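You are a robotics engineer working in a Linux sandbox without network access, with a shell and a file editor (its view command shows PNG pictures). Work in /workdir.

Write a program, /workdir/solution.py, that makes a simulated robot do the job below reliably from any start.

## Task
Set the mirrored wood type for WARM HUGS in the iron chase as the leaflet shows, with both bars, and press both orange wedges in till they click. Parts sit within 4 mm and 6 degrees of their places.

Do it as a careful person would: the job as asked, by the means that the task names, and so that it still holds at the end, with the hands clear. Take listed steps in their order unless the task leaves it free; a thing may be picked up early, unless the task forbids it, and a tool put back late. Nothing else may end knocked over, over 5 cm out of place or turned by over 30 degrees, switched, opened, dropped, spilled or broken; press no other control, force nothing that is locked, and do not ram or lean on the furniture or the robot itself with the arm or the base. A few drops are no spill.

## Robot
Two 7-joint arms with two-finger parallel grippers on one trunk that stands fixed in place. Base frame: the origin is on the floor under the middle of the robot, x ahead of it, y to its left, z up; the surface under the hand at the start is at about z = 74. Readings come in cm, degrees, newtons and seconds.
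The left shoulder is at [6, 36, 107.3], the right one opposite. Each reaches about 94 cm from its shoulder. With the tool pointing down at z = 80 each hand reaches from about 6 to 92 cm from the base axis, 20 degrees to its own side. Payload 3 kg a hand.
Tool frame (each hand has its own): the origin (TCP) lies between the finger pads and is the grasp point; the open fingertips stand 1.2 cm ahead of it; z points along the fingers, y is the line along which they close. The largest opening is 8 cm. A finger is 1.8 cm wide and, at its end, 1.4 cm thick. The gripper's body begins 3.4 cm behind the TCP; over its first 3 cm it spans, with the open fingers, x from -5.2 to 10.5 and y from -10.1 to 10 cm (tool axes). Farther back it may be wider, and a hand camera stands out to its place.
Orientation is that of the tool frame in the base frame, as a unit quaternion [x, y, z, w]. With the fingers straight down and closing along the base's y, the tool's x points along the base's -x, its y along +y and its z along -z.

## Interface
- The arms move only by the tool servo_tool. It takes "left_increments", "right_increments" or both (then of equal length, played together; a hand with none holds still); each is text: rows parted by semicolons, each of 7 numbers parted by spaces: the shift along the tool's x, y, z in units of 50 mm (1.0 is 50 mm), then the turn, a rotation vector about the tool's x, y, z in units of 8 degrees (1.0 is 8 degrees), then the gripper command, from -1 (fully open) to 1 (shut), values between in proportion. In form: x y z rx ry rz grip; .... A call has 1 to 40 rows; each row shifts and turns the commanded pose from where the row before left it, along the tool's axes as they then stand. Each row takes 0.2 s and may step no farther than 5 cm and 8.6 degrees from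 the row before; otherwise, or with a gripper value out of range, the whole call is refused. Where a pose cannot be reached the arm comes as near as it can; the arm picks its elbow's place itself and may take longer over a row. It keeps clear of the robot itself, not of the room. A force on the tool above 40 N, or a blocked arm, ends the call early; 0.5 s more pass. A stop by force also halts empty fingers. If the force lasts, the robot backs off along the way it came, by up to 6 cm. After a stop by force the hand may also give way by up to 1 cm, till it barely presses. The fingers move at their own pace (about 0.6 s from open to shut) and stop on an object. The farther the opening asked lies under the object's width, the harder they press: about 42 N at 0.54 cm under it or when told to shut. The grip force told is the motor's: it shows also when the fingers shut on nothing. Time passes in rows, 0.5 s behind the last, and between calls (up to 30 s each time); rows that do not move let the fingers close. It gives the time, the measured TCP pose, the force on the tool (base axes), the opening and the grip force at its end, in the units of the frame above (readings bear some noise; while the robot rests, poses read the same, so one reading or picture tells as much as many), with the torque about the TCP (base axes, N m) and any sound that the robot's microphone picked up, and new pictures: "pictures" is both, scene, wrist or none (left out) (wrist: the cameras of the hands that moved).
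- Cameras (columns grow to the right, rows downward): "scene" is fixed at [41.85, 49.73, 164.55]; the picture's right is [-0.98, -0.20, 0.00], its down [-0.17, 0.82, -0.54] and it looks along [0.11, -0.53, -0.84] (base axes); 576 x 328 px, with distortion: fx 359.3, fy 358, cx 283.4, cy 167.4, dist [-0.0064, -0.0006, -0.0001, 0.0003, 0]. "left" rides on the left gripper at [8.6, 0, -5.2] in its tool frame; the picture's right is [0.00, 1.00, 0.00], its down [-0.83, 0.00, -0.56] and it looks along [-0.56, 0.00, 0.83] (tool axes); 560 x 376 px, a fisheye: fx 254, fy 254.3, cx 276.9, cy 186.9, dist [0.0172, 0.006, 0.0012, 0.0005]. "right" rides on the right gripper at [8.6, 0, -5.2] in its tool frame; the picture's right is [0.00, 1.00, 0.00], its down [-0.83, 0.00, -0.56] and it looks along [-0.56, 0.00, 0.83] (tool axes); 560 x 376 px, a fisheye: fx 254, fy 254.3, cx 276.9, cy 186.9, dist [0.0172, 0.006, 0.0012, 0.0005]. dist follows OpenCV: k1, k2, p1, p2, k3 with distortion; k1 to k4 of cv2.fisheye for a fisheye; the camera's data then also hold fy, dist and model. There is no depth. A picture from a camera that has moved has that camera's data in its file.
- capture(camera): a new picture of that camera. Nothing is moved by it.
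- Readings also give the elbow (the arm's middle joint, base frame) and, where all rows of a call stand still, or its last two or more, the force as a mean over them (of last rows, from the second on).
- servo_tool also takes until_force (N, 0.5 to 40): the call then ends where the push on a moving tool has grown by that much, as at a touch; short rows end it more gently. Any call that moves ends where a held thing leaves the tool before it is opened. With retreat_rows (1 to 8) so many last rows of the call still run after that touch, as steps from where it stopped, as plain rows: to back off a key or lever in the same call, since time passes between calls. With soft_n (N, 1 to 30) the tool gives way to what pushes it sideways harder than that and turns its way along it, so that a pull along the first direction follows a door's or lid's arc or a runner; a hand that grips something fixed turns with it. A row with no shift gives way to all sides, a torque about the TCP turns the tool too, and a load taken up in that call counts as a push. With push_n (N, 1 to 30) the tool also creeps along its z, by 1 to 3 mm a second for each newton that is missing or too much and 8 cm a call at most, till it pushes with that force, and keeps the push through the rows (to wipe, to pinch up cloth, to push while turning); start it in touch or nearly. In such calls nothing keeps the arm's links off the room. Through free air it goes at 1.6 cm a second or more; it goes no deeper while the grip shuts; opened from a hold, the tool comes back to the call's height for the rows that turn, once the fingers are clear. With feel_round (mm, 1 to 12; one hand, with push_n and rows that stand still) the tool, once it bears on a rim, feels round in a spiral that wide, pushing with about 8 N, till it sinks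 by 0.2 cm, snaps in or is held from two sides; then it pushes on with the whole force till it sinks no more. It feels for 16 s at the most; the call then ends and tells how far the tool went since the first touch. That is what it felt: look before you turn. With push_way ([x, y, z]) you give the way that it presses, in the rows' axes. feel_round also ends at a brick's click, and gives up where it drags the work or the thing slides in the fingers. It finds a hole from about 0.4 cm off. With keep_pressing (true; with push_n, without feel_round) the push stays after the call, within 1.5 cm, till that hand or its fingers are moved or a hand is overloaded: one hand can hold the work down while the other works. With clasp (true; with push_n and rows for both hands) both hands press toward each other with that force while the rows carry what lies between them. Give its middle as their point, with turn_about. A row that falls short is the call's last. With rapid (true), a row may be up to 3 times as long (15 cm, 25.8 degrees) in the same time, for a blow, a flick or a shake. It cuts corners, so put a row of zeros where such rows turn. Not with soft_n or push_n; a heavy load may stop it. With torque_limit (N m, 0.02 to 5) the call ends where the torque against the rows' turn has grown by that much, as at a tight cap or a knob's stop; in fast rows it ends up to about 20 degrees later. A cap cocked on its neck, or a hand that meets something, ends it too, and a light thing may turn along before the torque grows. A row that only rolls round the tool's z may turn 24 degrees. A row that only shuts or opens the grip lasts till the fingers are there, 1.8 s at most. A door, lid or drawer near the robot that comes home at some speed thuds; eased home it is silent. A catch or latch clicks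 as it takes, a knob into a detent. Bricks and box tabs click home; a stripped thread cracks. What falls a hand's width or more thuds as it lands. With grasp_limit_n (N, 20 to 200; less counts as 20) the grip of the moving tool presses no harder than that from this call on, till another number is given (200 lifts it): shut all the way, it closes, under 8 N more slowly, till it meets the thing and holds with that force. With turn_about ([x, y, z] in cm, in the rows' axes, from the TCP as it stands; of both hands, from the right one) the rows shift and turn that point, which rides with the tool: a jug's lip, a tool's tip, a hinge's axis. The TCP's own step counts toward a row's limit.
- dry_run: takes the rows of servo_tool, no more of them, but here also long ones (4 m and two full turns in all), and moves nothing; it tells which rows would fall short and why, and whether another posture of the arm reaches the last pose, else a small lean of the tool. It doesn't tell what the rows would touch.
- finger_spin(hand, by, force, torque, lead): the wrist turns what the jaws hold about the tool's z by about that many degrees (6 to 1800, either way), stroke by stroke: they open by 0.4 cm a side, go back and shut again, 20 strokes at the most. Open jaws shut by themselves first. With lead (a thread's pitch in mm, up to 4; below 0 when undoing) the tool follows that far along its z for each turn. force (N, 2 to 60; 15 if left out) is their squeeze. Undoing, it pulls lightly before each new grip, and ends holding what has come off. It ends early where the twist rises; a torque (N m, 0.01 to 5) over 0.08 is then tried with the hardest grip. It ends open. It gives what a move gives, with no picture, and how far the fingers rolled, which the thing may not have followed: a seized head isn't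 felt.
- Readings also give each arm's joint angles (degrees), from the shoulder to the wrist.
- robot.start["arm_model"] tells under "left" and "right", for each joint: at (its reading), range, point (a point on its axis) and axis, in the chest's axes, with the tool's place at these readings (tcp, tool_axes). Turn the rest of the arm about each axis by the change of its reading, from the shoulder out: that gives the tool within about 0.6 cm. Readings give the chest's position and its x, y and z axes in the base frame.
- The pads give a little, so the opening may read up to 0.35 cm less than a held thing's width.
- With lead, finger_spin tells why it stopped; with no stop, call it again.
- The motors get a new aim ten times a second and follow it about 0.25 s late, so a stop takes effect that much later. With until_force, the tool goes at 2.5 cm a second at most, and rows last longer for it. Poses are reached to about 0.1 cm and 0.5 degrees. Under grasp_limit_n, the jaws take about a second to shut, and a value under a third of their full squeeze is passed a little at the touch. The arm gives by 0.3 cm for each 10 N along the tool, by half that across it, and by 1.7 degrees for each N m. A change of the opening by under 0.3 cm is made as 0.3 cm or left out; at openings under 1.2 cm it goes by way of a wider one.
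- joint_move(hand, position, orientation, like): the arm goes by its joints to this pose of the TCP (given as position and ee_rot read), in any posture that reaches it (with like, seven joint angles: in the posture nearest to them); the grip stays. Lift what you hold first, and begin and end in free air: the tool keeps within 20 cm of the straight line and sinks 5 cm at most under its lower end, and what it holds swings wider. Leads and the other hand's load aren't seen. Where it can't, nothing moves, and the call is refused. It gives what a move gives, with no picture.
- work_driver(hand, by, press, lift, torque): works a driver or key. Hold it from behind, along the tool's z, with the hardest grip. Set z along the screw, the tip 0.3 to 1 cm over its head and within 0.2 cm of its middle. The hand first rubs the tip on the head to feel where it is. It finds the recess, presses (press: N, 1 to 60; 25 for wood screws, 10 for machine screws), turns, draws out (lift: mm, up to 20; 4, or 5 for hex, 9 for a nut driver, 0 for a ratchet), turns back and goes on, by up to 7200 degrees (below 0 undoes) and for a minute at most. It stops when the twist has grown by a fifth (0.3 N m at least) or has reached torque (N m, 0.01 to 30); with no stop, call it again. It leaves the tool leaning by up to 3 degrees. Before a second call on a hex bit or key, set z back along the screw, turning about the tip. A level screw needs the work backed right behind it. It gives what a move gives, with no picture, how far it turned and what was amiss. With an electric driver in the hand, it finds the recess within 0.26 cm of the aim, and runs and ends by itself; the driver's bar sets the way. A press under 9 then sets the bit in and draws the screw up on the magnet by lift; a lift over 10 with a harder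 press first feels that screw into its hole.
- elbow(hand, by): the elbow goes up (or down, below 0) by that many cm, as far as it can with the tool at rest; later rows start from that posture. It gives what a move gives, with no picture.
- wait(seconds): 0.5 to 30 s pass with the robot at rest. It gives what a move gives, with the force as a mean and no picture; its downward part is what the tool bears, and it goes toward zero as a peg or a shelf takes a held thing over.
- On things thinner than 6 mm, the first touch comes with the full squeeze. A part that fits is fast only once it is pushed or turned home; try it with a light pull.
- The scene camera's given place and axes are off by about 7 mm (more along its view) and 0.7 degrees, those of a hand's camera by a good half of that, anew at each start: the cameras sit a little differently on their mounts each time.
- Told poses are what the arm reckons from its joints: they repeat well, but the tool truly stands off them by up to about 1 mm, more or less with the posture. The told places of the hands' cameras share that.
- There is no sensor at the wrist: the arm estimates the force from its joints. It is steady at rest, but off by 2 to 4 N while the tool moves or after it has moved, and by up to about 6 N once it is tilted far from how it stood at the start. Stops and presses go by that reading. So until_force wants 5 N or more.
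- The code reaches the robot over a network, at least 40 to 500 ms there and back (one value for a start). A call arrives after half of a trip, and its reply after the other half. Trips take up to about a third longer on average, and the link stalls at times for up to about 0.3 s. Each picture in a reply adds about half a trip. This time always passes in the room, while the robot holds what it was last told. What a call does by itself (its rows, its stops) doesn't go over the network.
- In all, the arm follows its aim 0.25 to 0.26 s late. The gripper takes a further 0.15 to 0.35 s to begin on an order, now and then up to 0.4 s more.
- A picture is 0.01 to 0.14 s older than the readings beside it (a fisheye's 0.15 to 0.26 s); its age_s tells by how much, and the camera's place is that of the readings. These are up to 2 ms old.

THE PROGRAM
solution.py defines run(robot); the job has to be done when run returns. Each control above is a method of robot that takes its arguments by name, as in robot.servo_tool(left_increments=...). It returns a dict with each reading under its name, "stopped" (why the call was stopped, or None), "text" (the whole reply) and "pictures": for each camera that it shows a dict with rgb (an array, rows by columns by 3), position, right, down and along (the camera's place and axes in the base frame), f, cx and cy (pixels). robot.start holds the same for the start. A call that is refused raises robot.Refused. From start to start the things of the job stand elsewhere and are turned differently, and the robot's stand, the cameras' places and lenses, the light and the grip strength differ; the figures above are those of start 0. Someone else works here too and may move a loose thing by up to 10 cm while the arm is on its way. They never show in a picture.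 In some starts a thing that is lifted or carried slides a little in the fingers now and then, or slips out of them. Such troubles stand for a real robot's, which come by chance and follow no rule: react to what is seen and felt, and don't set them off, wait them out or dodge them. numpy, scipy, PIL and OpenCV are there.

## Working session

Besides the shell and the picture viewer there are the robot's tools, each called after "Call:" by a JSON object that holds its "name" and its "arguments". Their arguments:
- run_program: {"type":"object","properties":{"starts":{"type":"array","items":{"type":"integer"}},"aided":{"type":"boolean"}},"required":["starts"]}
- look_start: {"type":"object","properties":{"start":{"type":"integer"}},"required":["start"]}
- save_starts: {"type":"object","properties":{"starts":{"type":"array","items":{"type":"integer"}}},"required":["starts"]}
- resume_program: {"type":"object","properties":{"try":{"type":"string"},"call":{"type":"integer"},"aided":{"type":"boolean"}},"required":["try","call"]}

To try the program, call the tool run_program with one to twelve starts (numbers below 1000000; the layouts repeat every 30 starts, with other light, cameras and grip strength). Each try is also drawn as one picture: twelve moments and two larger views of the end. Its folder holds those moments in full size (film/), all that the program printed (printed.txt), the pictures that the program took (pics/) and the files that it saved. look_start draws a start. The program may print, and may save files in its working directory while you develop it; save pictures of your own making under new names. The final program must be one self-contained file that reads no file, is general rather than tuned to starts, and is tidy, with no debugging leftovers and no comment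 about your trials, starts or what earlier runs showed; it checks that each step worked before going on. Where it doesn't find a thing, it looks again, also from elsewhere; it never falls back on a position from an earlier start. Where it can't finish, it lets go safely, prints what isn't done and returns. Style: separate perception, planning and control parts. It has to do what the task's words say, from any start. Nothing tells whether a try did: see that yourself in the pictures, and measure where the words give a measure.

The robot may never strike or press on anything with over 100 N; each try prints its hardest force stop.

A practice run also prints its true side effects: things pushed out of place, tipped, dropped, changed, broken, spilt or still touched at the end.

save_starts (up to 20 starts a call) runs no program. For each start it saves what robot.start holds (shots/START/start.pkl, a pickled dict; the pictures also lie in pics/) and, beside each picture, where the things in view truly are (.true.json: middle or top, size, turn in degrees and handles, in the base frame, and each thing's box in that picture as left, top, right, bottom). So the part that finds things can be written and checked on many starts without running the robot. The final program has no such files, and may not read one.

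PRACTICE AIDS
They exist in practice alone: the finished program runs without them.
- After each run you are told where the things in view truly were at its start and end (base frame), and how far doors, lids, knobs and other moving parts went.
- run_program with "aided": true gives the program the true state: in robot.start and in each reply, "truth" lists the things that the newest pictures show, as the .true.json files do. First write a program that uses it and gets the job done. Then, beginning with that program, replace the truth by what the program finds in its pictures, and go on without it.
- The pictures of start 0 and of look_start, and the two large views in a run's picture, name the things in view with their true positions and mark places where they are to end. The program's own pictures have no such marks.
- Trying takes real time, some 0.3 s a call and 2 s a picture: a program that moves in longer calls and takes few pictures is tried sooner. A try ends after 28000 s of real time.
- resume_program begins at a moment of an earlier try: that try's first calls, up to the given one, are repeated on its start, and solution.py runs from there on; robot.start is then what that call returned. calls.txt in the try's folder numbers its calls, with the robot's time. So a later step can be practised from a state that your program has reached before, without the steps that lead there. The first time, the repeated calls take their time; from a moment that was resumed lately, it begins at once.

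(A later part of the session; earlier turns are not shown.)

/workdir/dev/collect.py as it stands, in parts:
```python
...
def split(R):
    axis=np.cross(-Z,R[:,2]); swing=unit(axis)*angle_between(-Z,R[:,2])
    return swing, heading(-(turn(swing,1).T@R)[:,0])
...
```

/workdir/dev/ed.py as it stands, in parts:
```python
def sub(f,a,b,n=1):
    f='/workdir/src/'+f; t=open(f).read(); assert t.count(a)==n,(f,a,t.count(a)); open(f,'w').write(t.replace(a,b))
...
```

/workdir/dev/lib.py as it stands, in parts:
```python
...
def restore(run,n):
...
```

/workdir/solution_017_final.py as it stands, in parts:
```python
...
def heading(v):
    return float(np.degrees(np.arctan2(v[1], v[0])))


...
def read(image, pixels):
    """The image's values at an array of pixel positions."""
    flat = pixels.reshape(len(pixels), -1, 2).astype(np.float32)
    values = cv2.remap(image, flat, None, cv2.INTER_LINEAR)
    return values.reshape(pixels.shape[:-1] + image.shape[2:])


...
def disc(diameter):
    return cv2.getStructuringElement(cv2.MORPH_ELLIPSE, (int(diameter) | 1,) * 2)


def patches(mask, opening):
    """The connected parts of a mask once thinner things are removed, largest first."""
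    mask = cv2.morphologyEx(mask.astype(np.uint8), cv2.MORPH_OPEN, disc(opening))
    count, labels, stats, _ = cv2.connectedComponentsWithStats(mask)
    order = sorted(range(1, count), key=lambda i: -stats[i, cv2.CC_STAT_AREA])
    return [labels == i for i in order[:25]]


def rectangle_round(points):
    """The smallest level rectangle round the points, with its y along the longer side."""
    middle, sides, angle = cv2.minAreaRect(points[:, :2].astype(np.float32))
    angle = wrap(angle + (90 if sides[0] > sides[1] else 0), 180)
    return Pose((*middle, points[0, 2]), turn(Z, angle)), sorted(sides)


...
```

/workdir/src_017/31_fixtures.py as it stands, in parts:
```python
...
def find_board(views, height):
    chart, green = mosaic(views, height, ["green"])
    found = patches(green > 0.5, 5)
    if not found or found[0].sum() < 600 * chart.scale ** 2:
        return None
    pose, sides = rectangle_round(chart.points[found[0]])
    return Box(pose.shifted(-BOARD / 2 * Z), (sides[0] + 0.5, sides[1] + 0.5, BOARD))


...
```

```bash
cd /workdir && cat src/60_job.py
```

```text
# =============================================================================
# The job
# =============================================================================

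TRIES_PER_PART = 14
TRIES_PER_PART = 9 if DRILL['on'] else TRIES_PER_PART  #dbg
HARDEST_PRESS = 33
MOST_WINDING = 45


class Job:
    def __init__(self, robot):
        self.sounds = []
        self.arms = {reach.side: Arm(robot, reach, self.sounds) for reach in REACHES}
        self.bench = self.arm = self.held = None

    # --- Getting about ---

    def use(self, reach):
        """Makes this the working arm; the other one gets out of the way."""
        if self.arm and self.arm.reach is not reach:
            self.park()
        self.arm = self.arms[reach.side]
        return self.arm

    def route(self, arm, goal):
        return plan_route(self.bench, arm.reach, arm.aim, goal, max(arm.asked, arm.opening), arm.load)

    def travel(self, goal, arm=None):
        arm = arm or self.arm
        way = self.route(arm, goal)
        if not way:
            raise Setback("there is no clear way")
        arm.move(*way, step=3.0 if arm.load else 4.5)

    def reachable(self, reach, goal, *onward):
        arm = self.use(reach)
        way = self.route(arm, goal)
        return bool(way) and arm.can_follow([*way, *onward])

    def park(self, arm=None):
        """Goes up and back from the leaflet before it swings aside."""
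        arm = arm or self.arm
        x, y, z = arm.aim.p
        self.travel(Pose((min(x, self.bench.board.pose.p[0] + 5), y, max(z, self.bench.height + 16)), arm.aim.R), arm)
        if not arm.swing_to_park():
            self.travel(arm.reach.park, arm)

    def look_from(self, reach, pose):
        arm = self.use(reach)
        arm.asked = WIDEST
        if arm.winding > MOST_WINDING:
            self.park()
        self.travel(pose)
        return arm.look()

    # --- Learning the bench ---

    def first_look(self):
        """Finds the board, the chase and the leaflet from high up."""
        views = []
        for places in (((40, 22, 98), (60, 22, 103)), ((36, 16, 106), (54, 16, 108)), ((48, 34, 104),)):
            for arm in self.arms.values():
                arm.move(arm.reach.park)
            for arm in self.arms.values():
                for x, y, z in places:
                    arm.move(Pose((x, y * arm.reach.sign, z), upright(0)))
                    views.append(arm.look())
                arm.move(arm.reach.park)
            self.bench = find_bench(views, TABLE_HEIGHT)
            if self.bench:
                return views
        raise Setback("the board, the chase or the leaflet is not to be seen")

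    def calibrate(self, reach, touch):
        """Learns how the camera sits from views of the chase, whose height is felt."""
        bench = self.bench
        views = [self.look_from(reach, pose) for pose in plan_calibration(bench, reach)]
        if touch:
            bench.chase, _ = calibrate(views, bench.chase, 0.3)
            spot = Pose(bench.chase @ vec(0, 2 * reach.sign, TIP), upright(-90 * reach.sign))
            self.arm.asked = 3.0
            self.travel(spot.shifted(1.5 * Z))
            if not self.arm.feel(spot.shifted(-1.5 * Z), step=0.15, force=6):
                raise Setback("the chase's bed is not to be felt")
            bench.chase = bench.chase.at_height(self.arm.pose.p[2] - TIP - 0.05)
            self.arm.move(spot.shifted(5 * Z))
        chase, support = calibrate(views, bench.chase, 0.01)
        note("calibrated", reach.side, chase.p, support, self.arm.camera.mount.p, turn_vector(self.arm.camera.mount.R))  #dbg
        if support < 0.4:
            raise Setback("the views of the chase do not agree")
        bench.chase = chase

    def prepare(self):
        views = self.first_look()
        nearer = sorted(REACHES, key=lambda reach: np.linalg.norm(self.bench.chase.p - reach.shoulder))
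        for reach in nearer:
            self.calibrate(reach, touch=reach is nearer[0])
        surveys = sorted(plan_surveys(self.bench), key=lambda survey: survey[0] is nearer[0])
        views += [self.look_from(*survey) for survey in surveys]
        chase = self.bench.chase
        self.bench = find_bench(views, chase.p[2] - BED - BOARD) or self.bench
        self.bench.chase = chase
        for view in views:
            self.bench.notice(view)
        log_bench(self)  #dbg

    def search(self, name, near, again):
        for look in plan_search(self.bench, name, near, again):
            if self.reachable(*look):
                self.bench.notice(self.look_from(*look))
            if self.bench.sighting(name):
                return
        raise Setback(f"the {name} is not to be seen")

    def find_chase_again(self):
        """After it has been moved: looks from higher up."""
        arm, bench = self.arm, self.bench
        self.travel(Pose(bench.chase @ vec(-6, 0, 20), upright(0)))
        view = arm.look()
        bench.chase = find_chase([view], bench.board) or bench.chase
        if not bench.track_chase(view):
            raise Setback("the chase is not to be seen")

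    def locate(self, name, again):
        """The part's pose as a close view shows it; after a setback, a view from another side."""
        bench, shape = self.bench, SHAPES[name]
        near = bench.chase.p
        for _ in range(4):
            if not bench.sighting(name):
                self.search(name, near, again)
            pose = bench.sighting(name).guesses[shape][0][1]
            near, pick = pose.p, next(plan_picks(bench, name, pose), None)
            looks = (look for look in plan_looks(bench, shape, pose, pick) if self.reachable(*look))
            choices = list(itertools.islice(looks, 1 + again % 4))
            if not choices:
                raise Setback(f"there is no close view of the {name}")
            earlier = bench.sightings[:]
            view = self.look_from(*choices[-1])
            bench.notice(view, sought=name)
            found = bench.sighting(name)
            log_sighting(name, found)  #dbg
            if found and found not in earlier:
                pose = found.guesses[shape][0][1]
                if found.detail > CLOSE + (0 if np.linalg.norm(pose.p - near) < 1.5 else 2):
                    return pose
            else:
                again += 1
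        raise Setback(f"the {name} is not to be made out")

    # --- Handling a part ---

    def take(self, name, pick):
        arm = self.use(pick.reach)
        arm.asked = pick.opening
        self.travel(pick.tool.shifted(2.2 * Z))
        if arm.feel(pick.tool, step=0.4) > 0.25:
            raise Setback(f"the fingers met something at the {name}")
        if not arm.clasp(pick.width, 1.5 if pick.purpose == "move" else 0.2):
            raise Setback(f"the fingers missed the {name}")
        self.bench.forget(name)
        self.hold(name, arm.pose.inverse() @ pick.tool @ pick.held)
        arm.move(arm.aim.at_height(self.bench.height + CARRY_HEIGHT), step=1.5)

    def hold(self, name, held):
        self.bench.in_hand, self.held = name, held
        self.arm.load = SHAPES[name].solids_at(held)

    def let_go(self, spare, lying):
        """Opens the fingers and lifts the hand off the part, which is expected to lie so."""
        arm, name = self.arm, self.bench.in_hand
        self.bench.in_hand = None
        self.bench.expect(name, lying)
        arm.release(spare)
        arm.move(arm.aim.shifted(1.5 * Z), arm.aim.at_height(max(arm.aim.p[2] + 2, lying.p[2] + 5.5)), step=1.0)

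    def check_hold(self, view):
        """Measures how the part sits between the fingers; false if that is not to be made out."""
        name = self.bench.in_hand
        score, held = measure_held(view, SHAPES[name], self.held)
        log_hold(self, name, score, held)  #dbg
        made_out = score > LEAST_SCORE[SHAPES[name].kind] - 0.05
        if made_out:
            self.hold(name, held)
            view.load = SHAPES[name].solids_at(view.tool @ held)
        return made_out

    def put_down(self, purpose="move"):
        """Leaves the held part on a free spot of the board."""
        arm, name = self.arm, self.bench.in_hand
        self.check_hold(arm.look())
        stops = itertools.chain.from_iterable(
            itertools.islice(plan_stopovers(self.bench, arm.reach, name, self.held, arm.aim, purpose, fussy), 8)
            for fussy in (True, False))
        goal, lying = next((stop for stop in stops if self.reachable(arm.reach, stop[0])), (None, None))
        if goal is None:
            raise Setback(f"there is no room for the {name}")
        self.travel(goal.shifted(2.5 * Z))
        arm.feel(goal.shifted(-0.05 * Z), step=0.25, force=6)
        self.let_go(0.8, lying)

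    def roll_over(self):
        """A bar that lies on its side is passed to the other hand, which holds it upright."""
        giver, name = self.arm, self.bench.in_hand
        taker = next(arm for arm in self.arms.values() if arm is not giver)
        self.travel(plan_handover(self.bench, giver.reach, taker.reach, self.held)[0])
        self.check_hold(giver.look())
        _, taking, held = plan_handover(self.bench, giver.reach, taker.reach, self.held)
        ready = taking @ Pose((2, 0, -5))
        try:
            taker.asked = BAR[1] + 2.4
            taker.move(ready.shifted(15 * taker.reach.sign * Y), ready)
            taker.move(taking @ Pose((0, 0, -2.5)), step=1.5)
            if taker.feel(taking, step=0.4) > 0.25 or not taker.clasp(BAR[1], 0.25):
                raise Setback(f"the other hand missed the {name}")
            giver.release(2.0)
            self.arm, giver, taker = taker, taker, giver
            self.hold(name, held)
        finally:
            taker.release(2.0)
            clear = taker.aim @ Pose((0, 0, -5))
            taker.move(clear, clear.shifted(15 * taker.reach.sign * Y), step=3.0)
            self.park(taker)
        self.travel(Pose(giver.aim.p - 5 * Z, upright(-90 * giver.reach.sign)))
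        self.put_down()

    def set_in_chase(self):
        arm, bench, name = self.arm, self.bench, self.bench.in_hand
        for _ in range(3):
            above = next(plan_settings(bench, arm.reach, name, self.held))[0][1]
            square = bench.chase.R @ PLACES[name].R @ setting_axes(arm.reach, name).T
            self.travel(Pose(above.p, square).at_height(bench.height + CARRY_HEIGHT))
            drill(self, name)  #dbg
            view = arm.look()
            if not self.check_hold(view) or not sits_well(arm.reach, name, self.held):
                raise Setback(f"the {name} sits badly in the fingers")
            if not bench.track_chase(view):
                self.find_chase_again()
            elif any(map(self.bring_home, plan_settings(bench, arm.reach, name, self.held))):
                pose = arm.pose @ self.held
                self.let_go(0.5, pose)
                return self.slide_home(name, pose) if name in BARS else self.check_setting(name)
        raise Setback(f"the {name} does not go in")

    def bring_home(self, legs):
        """False if the part lands on something on its way down; it is then lifted off again."""
        arm, above = self.arm, legs[0][1]
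        arm.move(above, step=1.0)
        for kind, goal in legs[1:]:
            if kind == "push":
                arm.push(goal, step=0.1)
            elif arm.feel(goal, step=0.25) > 0.3:
                arm.move(arm.aim.at_height(above.p[2]), step=0.5)
                return False
        if legs[-1][0] == "push":
            arm.push(Pose(arm.pose.p - self.bench.chase.R @ vec(0.05, 0.06, 0), arm.aim.R), step=0.1)
        return True

    def slide_home(self, name, pose):
        arm, clear = self.arm, self.bench.chase.p[2] + 5
        arm.asked = 0.0
        for start, stop in plan_strokes(self.bench, arm.reach, name, pose):
            arm.move(start.at_height(arm.aim.p[2]), start.at_height(clear - 0.5), step=3.0)
            if arm.feel(start, step=0.4) > 0.25:
                raise Setback(f"the fingers met something beside the {name}")
            arm.push(stop, step=0.1)
            away = stop.shifted(0.5 * unit(start.p - stop.p))
            arm.move(away, away.at_height(clear), step=0.5)
        self.check_setting(name)

    def check_setting(self, name):
        """Looks whether the part just let go lies at its place."""
        arm, bench, shape = self.arm, self.bench, SHAPES[name]
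        place = bench.chase @ PLACES[name]
        arm.asked = WIDEST
        arm.move(Pose(place.p + 9 * Z + X, upright(0)) if name in BARS else arm.aim.at_height(place.p[2] + 6.5))
        view = arm.look()
        bench.track_chase(view)
        score, pose = measure(view, bench, shape, bench.chase @ PLACES[name], bench.form_solids())
        log_setting(bench, name, score, pose)  #dbg
        if score < LEAST_SCORE[shape.kind] + 0.1 or not bench.seat(name, pose):
            raise Setback(f"the {name} is not at its place yet")

    def advance(self, name, again):
        """Takes the part one step on: into the chase, or to where and how it can be set from."""
        pose = self.locate(name, again)
        if self.bench.seat(name, pose):
            return None
        if self.bench.needs_sliding(name, pose) and again % 4 < 3:
            return self.slide_home(name, pose)
        for pick in itertools.islice(plan_picks(self.bench, name, pose), 12):
            home = self.bench.chase @ PLACES[name] @ pick.held.inverse()
            onward = [pose.shifted(5 * Z) for pose in (pick.tool, home)] + [home] if pick.purpose == "set" else []
            if self.reachable(pick.reach, pick.tool, *onward):
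                break
        else:
            raise Setback(f"there is no way to take the {name}")
        note("PICK", name, pick.reach.side, pick.purpose, pick.tool.p, lean_and_yaw(pick.tool.R), pick.cost)  #dbg
        if pick.purpose == "move":
            self.bench.awkward.append((name, pose))
        self.take(name, pick)
        if pick.purpose == "set":
            self.set_in_chase()
        elif pick.purpose == "roll":
            self.roll_over()
        else:
            self.put_down(pick.purpose)

    def recover(self):
        """Gets the hand empty and clear."""
        arm, bench, name = self.arm, self.bench, self.bench.in_hand
        if name and arm.opening > arm.asked + 0.3:
            arm.held_width = arm.opening
            try:
                return self.put_down()
            except Setback:
                if arm.opening > arm.asked + 0.3:
                    arm.held_width = None
                    arm.feel(arm.aim.at_height(bench.height + TIP + 0.3), step=0.4, force=6)
        if bench.in_hand:
            pose = arm.pose @ self.held
            self.let_go(1.0, SHAPES[name].resting(pose.p, SHAPES[name].levelled(pose.R), bench.ground(pose.p)))
        else:
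            arm.release(0.6)
            arm.move(arm.aim.at_height(max(arm.aim.p[2], bench.height + TRAVEL_HEIGHT)), step=1.5)

    def set_parts(self, names, tries):
        """Sets the parts in this order."""
        setbacks = 0
        while name := next((name for name in names if name not in self.bench.form), None):
            tries[name] += 1
            if tries[name] > TRIES_PER_PART:
                raise Setback(f"the {name} could not be set")
            try:
                self.advance(name, setbacks)
                setbacks = 0
            except Setback as setback:
                print(f"{name}: {setback}")
                note("SETBACK", name, setback)  #dbg
                setbacks += 1
                self.recover()

    def inspect(self):
        """Looks over the type from above; a block that is not at its place counts as loose again."""
        bench = self.bench
        reach = min(REACHES, key=lambda reach: np.linalg.norm(bench.chase.p - reach.shoulder))
        view = self.look_from(reach, Pose(bench.chase @ vec(3, 0, 12), upright(0)))
        bench.track_chase(view)
        for name in [name for name in bench.form if name in BLOCKS]:
            expected = bench.chase @ bench.form.pop(name)
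            score, pose = measure(view, bench, SHAPES[name], expected, bench.form_solids())
            log_setting(bench, name, score, pose)  #dbg
            if score < LEAST_SCORE[SHAPES[name].kind] or not bench.seat(name, pose):
                bench.expect(name, pose)

    def press(self, name):
        """Presses the wedge with the shut fingers, a little harder each time; true if it clicks."""
        bench = self.bench
        head = Pose(bench.chase @ (bench.form[name].p + (WEDGE.size[2] / 2 + TIP) * Z - 0.1 * X),
                    bench.chase.R @ upright(0))
        arm = self.use(min(REACHES, key=lambda reach: reach.strain(head) + 2 * (reach is not self.arm.reach)))
        arm.asked = 0.0
        self.travel(head.shifted(1.5 * Z))
        arm.move(head.shifted(0.4 * Z), step=0.5)
        rest, heard = arm.force[2], self.sounds.count("snap")
        while (self.sounds.count("snap") == heard and arm.force[2] - rest < HARDEST_PRESS
               and arm.aim.p[2] > head.p[2] - 1.6):
            arm.push(arm.aim.shifted(-0.08 * Z), step=0.1)
        note("PRESSED", name, arm.force, arm.pose.p - head.p, self.sounds)  #dbg
        arm.push(head.shifted(0.3 * Z), step=0.04)
        arm.move(head.shifted(4 * Z), step=1.0)
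        return self.sounds.count("snap") > heard

    def clicked(self):
        return self.sounds.count("snap") - self.sounds.count("pop")

    def complete(self, names, tries):
        while not all(name in self.bench.form for name in names):
            self.set_parts(names, tries)
            self.inspect()

    def work(self):
        self.prepare()
        tries = dict.fromkeys(PLACES, 0)
        self.complete(list(PLACES)[:-len(WEDGES)], tries)
        for _ in range(3):
            self.complete(list(PLACES), tries)
            silent = [name for name in WEDGES if self.clicked() < len(WEDGES) and not self.press(name)]
            if self.clicked() >= len(WEDGES):
                break
            for name in silent:
                self.bench.expect(name, self.bench.chase @ self.bench.form[name])
        self.inspect()

    def undone(self):
        form = self.bench.form if self.bench else {}
        jobs = [f"the {name} is not set" for name in PLACES if name not in form]
        return jobs + ["the wedges have not both clicked"] * (self.clicked() < len(WEDGES))

    def finish(self):
        if self.bench and self.arm:
            self.recover()
            self.park()


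def run(robot):
    job = Job(robot)
    for step in (job.work, job.finish):
        try:
            step()
        except (Setback, robot.Refused) as trouble:
            print("Stopped:", trouble)
    print("Not done: " + "; ".join(job.undone()) if job.undone() else "The form is set and locked.")
```

```bash
cd /workdir && tail -5 src/50_control.py; echo ----; grep -n "fall short" src_01*/50_control.py; echo; cat dev/build.py dev/ed.py dev/lib.py; cat dev/sum.py dev/lg.sh dev/t_lost.py; ls dev runs | head -150
```

```text
        reply = self.robot.dry_run(**self.rows((poses + poses[-1:])[:41]))
        note("dry", self.side, way[-1].p, reply["text"][:160]) if "fall short" in reply["text"] else None  #dbg
        return self.side + " hand would fall short" not in reply


----
src_014/50_control.py:100:        note("dry", self.side, way[-1].p, reply["text"][:160]) if "fall short" in reply["text"] else None  #dbg
src_014/50_control.py:101:        return self.side + " hand would fall short" not in reply
src_016/50_control.py:109:        note("dry", self.side, way[-1].p, reply["text"][:160]) if "fall short" in reply["text"] else None  #dbg
src_016/50_control.py:110:        return self.side + " hand would fall short" not in reply
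src_017/50_control.py:115:        note("dry", self.side, way[-1].p, reply["text"][:160]) if "fall short" in reply["text"] else None  #dbg
src_017/50_control.py:116:        return self.side + " hand would fall short" not in reply

import glob,sys
final='final' in sys.argv
drill=[a for a in sys.argv if a.startswith('drill=')]
kinds=[a for a in sys.argv if a.startswith('kinds=')]
t=''.join(open(f).read() for f in sorted(glob.glob('/workdir/src/*.py')) if not (final and 'debug' in f))
if final: t=''.join(l for l in t.splitlines(True) if '#dbg' not in l)
t=t.replace('DRILL_ON',drill[0][6:] if drill else '0').replace('DRILL_KINDS',repr(kinds[0][6:].split(',')) if kinds else 'KINDS_NONE').replace('KINDS_NONE is None','True').replace('KINDS_NONE','()')
t=t.replace("'] is None or SHAPES","'] == 0 or SHAPES")
compile(t,'solution','exec'); open('/workdir/solution.py','w').write(t); print(len(t.splitlines()),'lines')
def sub(f,a,b,n=1):
    f='/workdir/src/'+f; t=open(f).read(); assert t.count(a)==n,(f,a,t.count(a)); open(f,'w').write(t.replace(a,b))
def between(f,a,b,new):
    f='/workdir/src/'+f; t=open(f).read(); assert t.count(a)==1,(f,a,t.count(a)); i=t.index(a); j=t.index(b,i+len(a)) if b else len(t); open(f,'w').write(t[:i]+new+t[j:])
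import glob,pickle,sys,time,os
sys.path.insert(0,'/workdir/dev')
DRILL_ON=0; DRILL_KINDS=None
for _f in sorted(glob.glob('/workdir/src/*.py')): exec(compile(open(_f).read(),_f,'exec'))
from cam import load,save
np.set_printoptions(suppress=True,linewidth=200,precision=2)
def getview(f,cams):
    d=load(f); pic,p,R,T=d[:4]; op=d[4] if len(d)>4 else 8
    side='left' if 'left' in f.split('/')[-1] else 'right'
    tool=Pose(p,R); v=View(pic,cams[side],tool,hand_solids(tool,op)); v.truth=T; return v
def alltruth(s):
    T={}
    for t in [t for f in glob.glob(f'/workdir/runs/011_start{s}/survey*.pkl') for t in load(f)[3]]:
        T[t['name']+(str(round(t['centre'][0]/2))+str(round(t['centre'][1]/2)) if 'wedge' in t['name'] else '')]=t
    return T
def draw(v,items,scale=2,gain=1.4):
    im=cv2.resize(np.clip(v.lens['rgb']*gain,0,255).astype(np.uint8),None,fx=scale,fy=scale,interpolation=cv2.INTER_CUBIC)
    for P,c in items:
        for q in v.project(P).reshape(-1,2): cv2.circle(im,tuple(np.round((q+.5)*scale-.5).astype(int).tolist()),1,c,-1)
    return im
TN={'heart block':'heart','snowflake block':'snowflake','fir block':'fir','brown reglet bar':'reglet','blue foot stick':'foot stick',**{f'letter {c.lower()} block':c for c in 'MRAWSGUH'}}
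def getcams(s):
    cams={'left':Camera(),'right':Camera()}
    for k in cams:
        f=f'/workdir/tmp/mount_{s}_{k}.pkl'
        if os.path.exists(f): cams[k].mount=Pose(*load(f))
    return cams
def crop(v,p,items,r=60,scale=3,gain=1.4):
    im=draw(v,items,scale,gain); c=((v.project(p)+.5)*scale).astype(int); im=np.pad(im,((r*scale,)*2,(r*scale,)*2,(0,0)))
    c=np.clip(c,0,[im.shape[1]-2*r*scale,im.shape[0]-2*r*scale])
    return im[c[1]:c[1]+2*r*scale,c[0]:c[0]+2*r*scale].copy()
def sheet(tiles,n):
    tiles=list(tiles); tiles+=[tiles[0]*0]*(-len(tiles)%n)
    return np.vstack([np.hstack(tiles[i:i+n]) for i in range(0,len(tiles),n)])
def getbench(s):
    cams=getcams(s)
    V=[getview(f,cams) for f in sorted(glob.glob(f'/workdir/runs/011_start{s}/survey*.pkl'))]
    b=find_board(V,74.6); return cams,V,Bench(find_table(V,b),b,find_chase(V,b),find_leaflet(V[2:4],b))

def restore(run,n):
    f=glob.glob(f'/workdir/runs/{run}/v{n:03d}_*.pkl')[0]; pic,p,R,T,op,m,S=load(f)
    cam=Camera(); cam.mount=Pose(*m); tool=Pose(p,R); v=View(pic,cam,tool,hand_solids(tool,op)); v.truth=T; v.opening=op
    if not S: return v,None
    bx=lambda k: Box(Pose(*S[k][:2]),S[k][2])
    B=Bench(bx('table'),bx('board'),Pose(*S['chase']),bx('leaflet')); B.form={n:Pose(*q) for n,q in S['form'].items()}; B.in_hand=S['hand']
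    for name,sh,p,R,sc,de in S['loose']:
        s=Sighting({SHAPES[sh]:[(sc,Pose(p,R))]},de); s.name=name; B.sightings.append(s)
    if S.get('held'): v.held=Pose(*S['held']); v.load=SHAPES[B.in_hand].solids_at(tool@v.held) if B.in_hand else []
    return v,B
def edgepts(v,pose,edges,solids=()):
    P=pose@edges[:,:3]; ray=unit(v.pose.p-P); f=np.maximum((ray*(edges[:,6:9]@pose.R.T)).sum(1),(ray*(edges[:,9:12]@pose.R.T)).sum(1))
    return P[(f>0)&v.shows(P,solids)]
def nviews(run): return len(glob.glob(f'/workdir/runs/{run}/v*.pkl'))
import glob,re,sys
for f in sorted(glob.glob(f'/workdir/runs/{sys.argv[1]}/log.txt')):
    L=open(f).read().split('\n'); out=[]
    for l in L:
        m=re.match(r'\s*([\d.]+) PICK (.*?) (left|right) (set|move|tip|roll)',l)
        if m: out.append(m[2].replace(' wedge','w').replace('snowflake','snow').replace('foot stick','stick')+{'set':'','move':'~','tip':'^','roll':'@'}[m[4]])
        if 'SETBACK' in l: out.append('!'+l.split()[0].split('.')[0]+('drop' if 'left the tool' in l or 'slipped' in l else '<'+' '.join(l.split()[-4:])+'>'))
        if re.search('SIGHT .* none',l): out.append('?')
        if ' DROP ' in l: out.append('\n     DROP'+l.split('DROP')[1])
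        if 'REFUSED' in l: out.append('REFUSED')
        if 'PRESSED' in l: out.append('P%d'%float(re.search(r'\[(.*?)\]',l)[1].split()[2]))
    E=[abs(int(m)) for l in L for m in re.findall(r' E (-?\d+)/',l)]; J=[abs(int(m)) for l in L for m in re.findall(r' J -?\d+/-?\d+/(-?\d+)',l)]
    F=max(sum(float(x)**2 for x in m.split())**.5 for l in L if 'snap' not in l for m in re.findall(r' F \[(.*?)\]',l))
    print(f.split('/')[-2][4:],'E%d J%d F%d'%(max(E),max(J),F),' '.join(out))
#!/bin/bash
grep -v '    \. ' /workdir/runs/$1/log.txt | grep -v ' view ' | cut -c1-${2:-190}
exec(open('/workdir/dev/lib.py').read())
run,key,idx=sys.argv[1],sys.argv[2],vec(*map(float,sys.argv[3].split(','))); ns=eval(sys.argv[4])
tiles=[]
for n in ns:
    v,B=restore(run,n)
    if B is None or not v.shows(idx[None])[0]: continue
    names=[k for k in PLACES if k not in B.form and k!=B.in_hand]
    shape=SHAPES[key]
    F=sight_parts(v,B,list(dict.fromkeys(SHAPES[k] for k in names)),[shape] if shape.loops else [])
    near=[s for s in F if np.linalg.norm(s.pose.p-idx)<3]
    print(n,'detail %.1f'%v.detail(idx),'full',in_full_view(v,idx,2.3),'leaf',B.leaflet_floor().covers(idx),'table',B.table.covers(idx),[([k for k in SHAPES if SHAPES[k] is s.shape][0],round(float(s.score),2),s.pose.p,round(angle_between(s.pose.R[:,2],Z))) for s in near],'known',[(s.name,round(float(s.score),2)) for s in B.sightings if np.linalg.norm(s.pose.p-idx)<3])
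    tiles.append(crop(v,idx,[(edgepts(v,s.pose,s.shape.edges),(0,255,0)) for s in near],r=50,scale=3))
save('a',sheet(tiles[:10],5))
dev:
base.py
build.py
cam.py
collect.py
ctl0.py
ed.py
fitlab.py
lg.sh
lib.py
mkglyphs.py
sum.py
t_avg.py
t_bar.py
t_bar2.py
t_cal.py
t_cal2.py
t_chase.py
t_colour.py
t_fix.py
t_glyph.py
t_hold.py
t_lost.py
t_near.py
t_paint.py
t_part.py
t_plan.py
t_poly.py
t_show.py
t_sight.py
t_w.py
t_x.py

runs:
003_start1
004_start1
005_start1
006_start3
007_start3
008_start3
009_start3
010_start3
011_start0
011_start11
011_start16
011_start17
011_start2
011_start22
011_start24
011_start25
011_start29
011_start4
011_start5
011_start9
012_start3
012_start9
013_start0
013_start3
013_start4
013_start9
014_start0
014_start11
014_start16
014_start2
014_start22
014_start25
014_start29
014_start5
015_start29
016_start0
016_start1
016_start11
016_start16
016_start2
016_start22
016_start29
016_start7
017_start33
017_start34
017_start36
017_start38
017_start40
017_start42
017_start43
017_start44
017_start45
017_start47
017_start48
017_start49
018_start50
018_start51
018_start53
018_start54
018_start56
018_start57
```

```bash
cd /workdir && grep -h " dry " runs/01[678]*/log.txt | cut -c1-260 | head -40; grep -c " dry " runs/01[678]*/log.txt | tr '\n' ' '; tail -c 200 src/50_control.py | od -c | tail -8
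```

```text
 153.6 dry left [30.82 24.48 81.82] left hand would fall short: row 7, 8, 9 (row 7: joint 4, 7 at its end (1 is at the shoulder); short by 0.4 cm and 4.0 degrees; another posture of the arm reache
 341.2 dry left [54.3  14.24 77.61] left hand would fall short: row 7 (row 7: joint 4 at its end (1 is at the shoulder); short by 3.6 cm and 0.0 degrees; another posture of the arm reaches the las
 341.2 dry left [54.3  14.24 77.61] left hand would fall short: row 5 (row 5: joint 4 at its end (1 is at the shoulder); short by 1.5 cm and 0.0 degrees; another posture of the arm reaches the las
runs/016_start0/log.txt:0 runs/016_start1/log.txt:0 runs/016_start11/log.txt:0 runs/016_start16/log.txt:0 runs/016_start2/log.txt:0 runs/016_start22/log.txt:0 runs/016_start29/log.txt:0 runs/016_start7/log.txt:0 runs/017_start33/log.txt:0 runs/017_start34/log.txt:0 runs/017_start36/log.txt:0 runs/017_start38/log.txt:0 runs/017_start40/log.txt:0 runs/017_start42/log.txt:0 runs/017_start43/log.txt:0 runs/017_start44/log.txt:1 runs/017_start45/log.txt:0 runs/017_start47/log.txt:0 runs/017_start48/log.txt:2 runs/017_start49/log.txt:0 runs/018_start50/log.txt:0 runs/018_start51/log.txt:0 runs/018_start53/log.txt:0 runs/018_start54/log.txt:0 runs/018_start56/log.txt:0 runs/018_start57/log.txt:0 0000140   r   t   "       i   n       r   e   p   l   y   [   "   t   e
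0000160   x   t   "   ]       e   l   s   e       N   o   n   e        
0000200   #   d   b   g  \n                                   r   e   t
0000220   u   r   n       s   e   l   f   .   s   i   d   e       +    
0000240   "       h   a   n   d       w   o   u   l   d       f   a   l
0000260   l       s   h   o   r   t   "       n   o   t       i   n    
0000300   r   e   p   l   y  \n  \n  \n
0000310
```

```bash
cd /workdir && grep -A12 -B6 " dry " runs/017_start48/log.txt | cut -c1-230 | head -60; grep -A8 -B6 " dry " runs/017_start44/log.txt | cut -c1-230
```

```text
 336.7 chase [-0.05 -0.05 -0.04] 0.04 0.83
 336.7 SET reglet 0.91 [ 0.02 -0.04  0.01] [ 0.02 -0.12 -0.01] vs truth [ 0.03 -0.    0.02] yaw 0.0 tilt 0/0
 340.3    . l [34.98 31.5  82.13] [0.02 0.07 0.13] 0.2 F [-0.9 -0.5  0.3] w 7.96 J 47/-5/-44 E 37/139    
 341.2    . l [35.   31.56 82.24] [0.03 0.01 0.01] 0.3 F [-1.2 -0.4  0.4] w 7.96 J 46/-5/-44 E 37/139    
 341.2 view 47 left
 341.2 SIGHT snowflake 0.97 15.65 [35.   31.52 75.62] 58.61 0.02 vs truth [ 0.    0.02 -0.08] yaw 0.6 tilt 0/0 [0.97, 0.95, 0.87, 0.87, 0.86]
 341.2 dry left [54.3  14.24 77.61] left hand would fall short: row 7 (row 7: joint 4 at its end (1 is at the shoulder); short by 3.6 cm and 0.0 degrees; another posture of the arm reaches the las
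 341.2 dry left [54.3  14.24 77.61] left hand would fall short: row 5 (row 5: joint 4 at its end (1 is at the shoulder); short by 1.5 cm and 0.0 degrees; another posture of the arm reaches the las
 341.2 PICK snowflake left move [35.   31.52 76.97] ([ 0.02  0.   -0.  ] -31.39) 50.00
 345.6    . l [35.   31.52 79.17] [-0.04 -0.02  0.01] 0.3 F [ 1.   0.9 -0.1] w 4.96 J 47/7/-26 E 30/137    
 347.5    . l [35.   31.52 76.97] [-0.05  0.01  0.04] 0.3 F [-1.   0.4  0.4] w 4.96 J 34/14/-9 E 28/135 8   
 349.5    . l [35.   31.52 76.97] [-0.06 -0.    0.04] 0.4 F [-1.   0.4  0.4] w 3.10 J 34/14/-9 E 28/135    
 351.1    . l [35.   31.52 80.98] [0.02 0.02 0.04] 0.3 F [-1.2 -0.9 -1. ] w 3.10 J 60/0/-53 E 35/138    
 352.0    . l [35.01 31.53 80.99] [0.04 0.01 0.02] 0.3 F [-1.  -1.  -0.9] w 3.10 J 60/0/-52 E 35/138    
 352.0 view 48 left
 352.0 HOLD snowflake 0.56 [-0.04 -0.02 -0.  ] [ 0.02 -2.32 -0.13] vs truth [ 0.04  0.   -0.08] yaw -0.3 tilt 2/0
 354.0    . l [38.69 24.   79.52] [ 0.01 -0.06 -0.03] 0.2 F [-2.1 -0.3 -0.2] w 3.10 J 58/11/-29 E 26/136    
 356.9    . l [38.69 24.   76.97] [-0.01 -0.01  0.03] 0.2 F [-0.8  1.  -1. ] w 3.10 J 50/17/-19 E 24/135 6   
 358.5    . l [38.69 24.   76.97] [-0.02 -0.02  0.02] 0.4 F [-0.8  1.3 -0.4] w 3.90 J 50/17/-19 E 24/135    
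 360.2    . l [38.69 24.   81.13] [-0.03  0.   -0.02] 0.4 F [-0.9  0.5 -1.2] w 3.90 J 66/7/-40 E 28/137    
 144.2 SIGHT M none
 146.6    . l [32.09 23.92 90.03] [ 0.04 -0.01 -0.01] 0.1 F [-1.3  0.7 -0.7] w 7.99 J -13/-36/51 E 26/135    
 150.8    . l [ 40.  42. 100.] [-0.03  0.01  0.02] 0.1 F [-0.4  0.1  2.1] w 7.99 J -9/-31/0 E 34/138 UNWIND   
 152.8    . l [37.17 14.26 89.03] [-0.07 -0.02 -0.04] 0.4 F [-1.8  1.8  0. ] w 7.99 J 5/-9/32 E 31/139    
 153.6    . l [37.11 14.24 89.  ] [0.03 0.01 0.01] 0.1 F [-3.1  1.1 -0.4] w 7.99 J 5/-9/31 E 31/139    
 153.6 view 31 left
 153.6 dry left [30.82 24.48 81.82] left hand would fall short: row 7, 8, 9 (row 7: joint 4, 7 at its end (1 is at the shoulder); short by 0.4 cm and 4.0 degrees; another posture of the arm reache
 161.9    . l [30.82 24.48 81.82] [ 0.03 -0.03  0.02] 0.2 F [-2.3  1.2  1.5] w 7.99 J -39/-37/98 E 16/131    
 162.7    . l [30.84 24.46 81.83] [ 0.03 -0.01  0.01] 0.1 F [-2.3  0.3  2. ] w 7.99 J -39/-37/98 E 16/131    
 162.7 view 32 left
 162.7 SIGHT M 0.93 15.80 [32.31 23.75 75.51] -170.56 13.68 vs truth [0.01 0.05 0.01] yaw -0.6 tilt 14/13 [0.93, 0.57, 0.57]
 162.7 PICK M left set [31.97 23.72 76.91] ([  1.25 -13.63   0.  ] -170.68) 0.16
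 167.1    . l [31.97 23.72 79.11] [-0.01  0.03 -0.01] 0.3 F [-2.3  0.9 -0.5] w 5.40 J -46/-49/112 E 11/125    
 168.9    . l [31.97 23.72 76.91] [ 0.02 -0.02 -0.02] 0.2 F [-1.2  0.7  2.3] w 5.40 J -47/-56/118 E 10/121 8   
 170.6    . l [31.97 23.72 76.91] [ 0.01 -0.02 -0.01] 0.2 F [-1.3  0.8  2.4] w 3.51 J -47/-56/118 E 10/121    
```

```bash
cd /workdir && python - <<'E'
exec(open('dev/ed.py').read())
sub('50_control.py','''hand would fall short" not in reply\n''','''hand would fall short" not in reply["text"]\n''')
sub('31_fixtures.py','''    found = patches(green > 0.5, 5)
    if not found or found[0].sum() < 600 * chart.scale ** 2:
        return None
    pose, sides = rectangle_round(chart.points[found[0]])
''','''    found = patches(cv2.morphologyEx((green > 0.5).astype(np.uint8), cv2.MORPH_CLOSE, disc(15)), 5)
    if not found or found[0].sum() < 600 * chart.scale ** 2:
        return None
    pose, sides = rectangle_round(chart.points[found[0]])
''')
E
cat > dev/t_board.py <<'E'
exec(open('/workdir/dev/lib.py').read())
for run in sorted(glob.glob('/workdir/runs/'+sys.argv[1])):
    run=run.split('/')[-1]; V=[]; n=1
    while True:
        v,B=restore(run,n)
        if B: break
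        V.append(v); n+=1
    out=[]
    for views in (V[:4],V):
        b=find_board(views,74.6); out.append((b.pose.p[:2]-B.chase.p[:2],round(heading(b.pose.R[:,0]),1),b.size[:2]))
    print(run,len(V),*out)
E
python dev/t_board.py '01[78]*'; python dev/sum.py '018*'
```

```text
017_start33 26 (array([-4.82, -0.77]), 0.0, array([35.5, 71. ])) (array([-4.57, -0.27]), 0.0, array([35., 72.]))
017_start34 26 (array([-4.77,  0.03]), 0.0, array([35.5, 71.5])) (array([-4.52, -0.22]), 0.0, array([35., 72.]))
017_start36 26 (array([-5.03,  0.01]), 0.0, array([35. , 71.5])) (array([-4.53,  0.26]), 0.0, array([35., 72.]))
017_start38 25 (array([-4.89, -0.29]), 0.0, array([35.5, 71. ])) (array([-4.64, -0.04]), 0.0, array([35. , 71.5]))
017_start40 26 (array([-4.9 , -0.27]), 0.0, array([35.5, 72. ])) (array([-4.4 , -0.27]), 0.0, array([35.5, 72. ]))
017_start42 26 (array([-4.81, -0.16]), 0.0, array([35.5, 72. ])) (array([-4.31,  0.09]), 0.0, array([35.5, 72.5]))
017_start43 26 (array([-4.32, -0.41]), 0.0, array([36.5, 72.5])) (array([-4.07,  0.09]), 0.0, array([36. , 72.5]))
017_start44 26 (array([-4.83,  0.25]), 0.0, array([35.5, 72. ])) (array([-4.58,  0.25]), 0.0, array([35., 72.]))
017_start45 26 (array([-4.56,  0.06]), 0.0, array([35. , 71.5])) (array([-4.56,  0.06]), 0.0, array([35. , 72.5]))
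017_start47 26 (array([-4.8 ,  0.17]), 0.0, array([35.5, 72. ])) (array([-4.3 ,  0.17]), 0.0, array([35.5, 72. ]))
017_start48 26 (array([-4.25, -0.22]), 0.0, array([35.5, 72. ])) (array([-4.5 ,  0.03]), 0.0, array([35. , 72.5]))
017_start49 26 (array([-4.76, -0.13]), -0.5, array([35.27, 72.11])) (array([-4.58,  0.02]), 0.0, array([35. , 72.5]))
018_start50 26 (array([-3.89, -0.26]), 0.0, array([35. , 71.5])) (array([-4.39, -0.01]), 0.0, array([35., 72.]))
018_start51 26 (array([-4.51, -0.74]), 1.2, array([35.97, 72.74])) (array([-4.33, -0.24]), 0.0, array([35.5, 72. ]))
018_start53 25 (array([-4.56, -0.54]), 0.0, array([35. , 70.5])) (array([-4.56, -0.04]), 0.0, array([35. , 71.5]))
018_start54 26 (array([-4.83, -0.23]), -0.5, array([35.23, 71.31])) (array([-4.53, -0.23]), 0.0, array([35., 72.]))
018_start56 26 (array([-4.92, -0.15]), 0.0, array([35., 72.])) (array([-4.17,  0.1 ]), 0.0, array([35.5, 71.5]))
018_start57 25 (array([-4.31, -0.24]), 0.0, array([35.5, 71. ])) (array([-4.56, -0.24]), 0.0, array([35., 72.]))
start50 E44 J92 F22 heart M R~ R A 
     DROP A [-0. -0.  0.] ([-0.2 -0.2  0.2] -88.00 0) !245<245.2 SETBACK A DRILL> W~ W !320<does not go in> W reglet snow S !479<does not go in> S G~ G U~ ? U 
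     DROP U [-0.79  0.86  0.  ] ([-0.3 -1.6  0.2] 97.00 90) !643<643.9 SETBACK U DRILL> U~ ? U~ ? U~ U^ U H 
     DROP H [-0. -0.  0.] ([-0.3 -0.5  0.2] 94.00 0) !837<837.7 SETBACK H DRILL> fir stick 
     DROP foot stick [-1.69 -0.76  0.  ] ([-2.4 -1.6  1.2] -83.00 0) !899<SETBACK foot stick DRILL> stick leftw~ leftw^ leftw rightw~ rightw^ rightw 
     DROP right wedge [-0. -0.  0.] ([-0.1  0.5  0.7] 87.00 24) !1091<SETBACK right wedge DRILL> ? !1119<take the right wedge> ? ? !1206<take the right wedge> rightw P23 P21
start51 E38 J126 F6 heart~ heart M R A 
     DROP A [-2.91 -0.06  0.  ] ([-3.1 -0.3  0.2] -93.00 0) !303<303.7 SETBACK A DRILL> W reglet 
     DROP reglet [0.62 3.7  0.  ] ([-2.4  4.8  0.7] 85.00 89) !409<409.8 SETBACK reglet DRILL> reglet@ reglet snow 
     DROP snowflake [1.02 0.18 0.  ] ([-0.9 -0.6  0.8] -70.00 90) !571<571.5 SETBACK snowflake DRILL> snow~ snow^ snow S G 
     DROP G [-1.95 -2.6   0.  ] ([-2.2 -3.8  0.8] -77.00 25) !744<744.9 SETBACK G DRILL> G~ G U H fir stick 
     DROP foot stick [ 1.17 -3.93  0.  ] ([-1.2 -3.9  0.9] 83.00 50) !949<SETBACK foot stick DRILL> !959<take the foot stick> !974<take the foot stick> !994<take the foot stick> !1003<take the foot stick> stick@ !1018<missed the foot stick> !1026<take the foot stick> !1056<take the foot stick> !1072<take the foot stick>
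start53 E49 J37 F7 heart M R A W 
     DROP W [-1.96 -2.99  0.  ] ([-1.6 -5.   0.5] -90.00 34) !270<270.4 SETBACK W DRILL> ? W ? reglet 
     DROP reglet [ 0.56 -0.38  0.  ] ([-1.7  0.1  0.4] 81.00 89) !362<362.9 SETBACK reglet DRILL> !373<to take the reglet> !382<to take the reglet> !390<to take the reglet> !397<to take the reglet> !404<to take the reglet> reglet !420<fingers missed the reglet> !426<to take the reglet> !434<to take the reglet>
start54 E38 J108 F14 heart M~ M R A 
     DROP A [0. 0. 0.] ([-0.2 -1.3  0.2] -89.00 0) !256<256.2 SETBACK A DRILL> W reglet !321<fingers missed the reglet> ? reglet 
     DROP reglet [-1.07  1.53  0.  ] ([-1.6  2.1  0.7] 90.00 5) !358<358.1 SETBACK reglet DRILL> snow 
     DROP snowflake [-0. -0.  0.] ([ 0.  -0.4  0.2] -90.00 0) !412<412.4 SETBACK snowflake DRILL> S G~ G U 
     DROP U [ 0. -0.  0.] ([-0.1 -0.4  0.2] -90.00 0) !511<511.8 SETBACK U DRILL> H fir stick 
     DROP foot stick [-2.15 -0.78  0.  ] ([-2.7 -1.4  1.2] -90.00 0) !599<SETBACK foot stick DRILL> !610<take the foot stick> stick leftw^ leftw rightw~ rightw^ rightw 
     DROP right wedge [0.59 2.95 0.  ] ([-0.7  3.1  1. ] 77.00 71) !783<SETBACK right wedge DRILL> rightw~ rightw~ rightw^ rightw P12 P15
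start56 E41 J41 F5 heart M~ M !328<not to be seen> !421<not to be seen> !518<not to be seen> !610<not to be seen> !707<not to be seen> !803<not to be seen> !898<not to be seen> !992<not to be seen> !1088<not to be seen>
start57 E41 J44 F5 heart M R A~ A 
     DROP A [-1.96  0.46  0.  ] ([-3.3 -1.7  0.5] -175.00 90) !290<290.5 SETBACK A DRILL> A~ A^ A W reglet 
     DROP reglet [ 2.45 -4.95  0.  ] ([ 1.9 -4.3  2.4] 90.00 0) !448<448.2 SETBACK reglet DRILL> !459<to take the reglet> ? ? !603<to be made out> ? !725<not to be seen> ? ? ? !878<to be made out> ? ? reglet@ !1036<fingers missed the reglet> ? !1133<to take the reglet> reglet@ !1163<fingers missed the reglet> !1180<to take the reglet>
```

```bash
cd /workdir && dev/lg.sh 018_start53 200 | sed -n '/DROP reglet/,$p' | head -50; echo; dev/lg.sh 018_start51 200 | sed -n '/DROP foot/,$p' | head -30;  echo; dev/lg.sh 018_start57 200 | sed -n '/DROP reglet/,$p' | head -50
```

```text
 362.9 DROP reglet [ 0.56 -0.38  0.  ] ([-1.7  0.1  0.4] 81.00 89)
 362.9 SETBACK reglet DRILL
 369.2 SIGHT reglet 0.85 12.62 [59.84 13.11 75.55] 82.10 90.01 vs truth [-0.16 -0.09 -0.65] yaw 1.1 tilt 90/89 [0.85, 0.63]
 373.7 SIGHT reglet 0.75 12.95 [59.95 13.1  75.55] 81.78 90.00 vs truth [-0.05 -0.1  -0.65] yaw 0.8 tilt 90/89 [0.75, 0.6]
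 373.7 SETBACK reglet there is no way to take the reglet
 382.1 SIGHT reglet 0.59 13.34 [60.34 13.32 75.56] 79.34 90.03 vs truth [ 0.34  0.12 -0.64] yaw -1.7 tilt 90/89 [0.59, 0.57]
 382.1 SETBACK reglet there is no way to take the reglet
 390.4 SIGHT reglet 0.61 12.05 [60.35 13.05 75.56] 78.89 90.02 vs truth [ 0.35 -0.15 -0.64] yaw -2.1 tilt 90/89 [0.61, 0.53]
 390.4 SETBACK reglet there is no way to take the reglet
 397.1 SIGHT reglet 0.64 13.10 [60.13 13.06 75.56] 80.41 90.03 vs truth [ 0.13 -0.14 -0.64] yaw -0.6 tilt 90/89 [0.64, 0.57]
 397.1 SETBACK reglet there is no way to take the reglet
 404.6 SIGHT reglet 0.78 12.92 [59.91 12.94 75.96] 81.57 95.64 vs truth [-0.09 -0.26 -0.24] yaw 0.6 tilt 96/89 [0.78, 0.6]
 404.6 SETBACK reglet there is no way to take the reglet
 413.1 SIGHT reglet 0.58 13.05 [59.61 13.14 76.54] 82.25 9.65 vs truth [-0.39 -0.06  0.34] yaw 1.3 tilt 10/89 [0.58, 0.57]
 413.1 PICK reglet left set [59.41 13.02 77.92] ([ 5.06 -8.21  0.  ] -98.15) 0.02
 420.5 SETBACK reglet the fingers missed the reglet
 426.7 SIGHT reglet 0.67 11.93 [60.37 13.05 75.55] 81.60 90.00 vs truth [-0.03 -0.05 -0.05] yaw -0.4 tilt 90/90 [0.67, 0.46]
 426.7 SETBACK reglet there is no way to take the reglet
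 434.2 SIGHT reglet 0.67 13.21 [60.38 13.13 75.55] 81.58 90.00 vs truth [-0.02  0.03 -0.05] yaw -0.4 tilt 90/90 [0.67, 0.45]
 434.2 SETBACK reglet there is no way to take the reglet

 949.5 DROP foot stick [ 1.17 -3.93  0.  ] ([-1.2 -3.9  0.9] 83.00 50)
 949.5 SETBACK foot stick DRILL
 959.4 SIGHT foot stick 0.84 14.39 [55.81 -6.02 76.21] 83.73 21.00 vs truth [ 0.11 -0.12 -0.49] yaw 0.7 tilt 21/50 [0.84, 0.79]
 959.4 SETBACK foot stick there is no way to take the foot stick
 974.9 SIGHT foot stick 0.91 12.27 [55.68 -5.95 76.71] 83.45 129.38 vs truth [-0.02 -0.05  0.01] yaw 0.5 tilt 129/50 [0.91, 0.79]
 974.9 SETBACK foot stick there is no way to take the foot stick
 994.9 SIGHT foot stick 0.53 13.12 [55.11 -6.59 75.84] 79.78 0.01 vs truth [-0.59 -0.69 -0.86] yaw -3.2 tilt 0/50 [0.53, 0.45]
 994.9 SETBACK foot stick there is no way to take the foot stick
1003.9 SIGHT foot stick 0.77 13.12 [55.63 -5.89 77.04] 83.28 22.99 vs truth [-0.07  0.01  0.34] yaw 0.3 tilt 23/50 [0.77, 0.66]
1003.9 SETBACK foot stick there is no way to take the foot stick
1011.6 SIGHT foot stick 0.69 13.12 [55.69 -5.92 76.52] 83.07 76.16 vs truth [-0.01 -0.02 -0.18] yaw 0.1 tilt 76/50 [0.69, 0.67]
1011.6 PICK foot stick right roll [ 54.75 -11.53  78.06] ([ -6.8 -13.2   0. ] 83.71) 0.00
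1018.9 SETBACK foot stick the fingers missed the foot stick
1026.8 SIGHT foot stick 0.83 13.16 [55.76 -5.78 76.65] 81.47 6.35 vs truth [ 0.06 -0.08 -0.15] yaw -0.5 tilt 6/7 [0.83, 0.41]
1026.8 SETBACK foot stick there is no way to take the foot stick
1040.9 SIGHT foot stick 0.79 11.71 [55.65 -7.85 75.85] 83.02 0.01 vs truth [-0.05 -2.15 -0.95] yaw 1.0 tilt 0/7 [0.79, 0.53]
1056.5 SIGHT foot stick 0.80 13.60 [55.55 -7.59 75.85] 82.64 0.02 vs truth [-0.15 -1.89 -0.95] yaw 0.6 tilt 0/7 [0.8, 0.55]
1056.5 SETBACK foot stick there is no way to take the foot stick
1069.0 SIGHT foot stick 0.84 12.80 [55.83 -5.79 76.75] 81.69 7.63 vs truth [ 0.13 -0.09 -0.05] yaw -0.3 tilt 8/7 [0.84, 0.53]
1072.9 SIGHT foot stick 0.85 13.43 [55.91 -5.75 75.84] 82.37 0.03 vs truth [ 0.21 -0.05 -0.96] yaw 0.4 tilt 0/7 [0.85, 0.56]
1072.9 SETBACK foot stick there is no way to take the foot stick

 448.2 DROP reglet [ 2.45 -4.95  0.  ] ([ 1.9 -4.3  2.4] 90.00 0)
 448.2 SETBACK reglet DRILL
 455.3 SIGHT reglet 0.57 9.73 [68.03 -2.8  75.43] 90.00 0.00 vs truth [-0.57 -6.5  -2.77] yaw -0.0 tilt 0/0 [0.57, 0.57]
 459.9 SIGHT reglet 0.71 13.58 [67.76  1.92 75.69] 90.03 14.47 vs truth [-0.84 -1.78 -2.51] yaw 0.0 tilt 14/0 [0.71, 0.67]
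 459.9 SETBACK reglet there is no way to take the reglet
 477.8 SIGHT reglet 0.72 12.19 [68.46  0.09 75.57] 87.44 90.01 vs truth [-0.14 -3.61 -2.63] yaw -2.6 tilt 90/0 [0.72, 0.64]
 489.4 SIGHT reglet none
 582.6 SIGHT reglet none
 603.5 SIGHT reglet 0.61 10.91 [67.41 -0.72 75.82] 96.00 0.00 vs truth [-1.19 -4.42 -2.38] yaw 6.0 tilt 0/0 [0.61, 0.61]
 603.5 SETBACK reglet the reglet is not to be made out
 622.3 SIGHT reglet none
 725.1 SETBACK reglet the reglet is not to be seen
 805.0 SIGHT reglet none
 838.4 SIGHT reglet 0.90 11.77 [68.95  1.1  75.88] 89.57 4.54 vs truth [ 0.35 -2.6  -2.32] yaw -0.4 tilt 5/0 [0.9, 0.73]
 849.7 SIGHT reglet none
 878.5 SIGHT reglet none
 878.5 SETBACK reglet the reglet is not to be made out
 902.9 SIGHT reglet 0.69 11.88 [69.07  0.86 75.43] 87.09 0.01 vs truth [ 0.47 -2.84 -2.77] yaw -2.9 tilt 0/0 [0.69, 0.67]
 914.0 SIGHT reglet none
 936.5 SIGHT reglet none
1022.5 SIGHT reglet 0.62 15.18 [69.24  1.34 75.56] 89.86 89.99 vs truth [ 0.64 -2.36 -2.64] yaw -0.1 tilt 90/0 [0.62, 0.57]
1028.9 PICK reglet right roll [69.22 -4.46 76.61] ([ 0.01 -0.01  0.  ] 89.86) 0.00
1036.2 SETBACK reglet the fingers missed the reglet
1044.3 SIGHT reglet none
1133.3 SIGHT reglet 0.53 15.57 [68.83  1.95 75.82] 89.41 0.00 vs truth [ 0.23 -2.15 -2.38] yaw -0.6 tilt 0/0 [0.53, 0.49]
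1133.3 SETBACK reglet there is no way to take the reglet
1149.8 SIGHT reglet 0.83 11.45 [69.92  2.11 75.89] 86.39 105.59 vs truth [ 1.32 -1.99 -2.31] yaw -3.6 tilt 106/0 [0.83, 0.69]
1155.3 PICK reglet right roll [69.84 -3.57 77.47] ([-4.5  16.01  0.  ] 85.61) 2.53
1163.1 SETBACK reglet the fingers missed the reglet
1169.6 SIGHT reglet 0.88 11.96 [75.19  3.54 75.17] 93.96 89.98 vs truth [ 0.09  0.04 -0.03] yaw -0.0 tilt 90/90 [0.88, 0.41]
1180.0 SIGHT reglet 0.55 13.66 [75.3   3.43 75.18] 93.79 90.00 vs truth [ 0.2  -0.07 -0.02] yaw -0.2 tilt 90/90 [0.55, 0.48]
1180.0 SETBACK reglet there is no way to take the reglet
```

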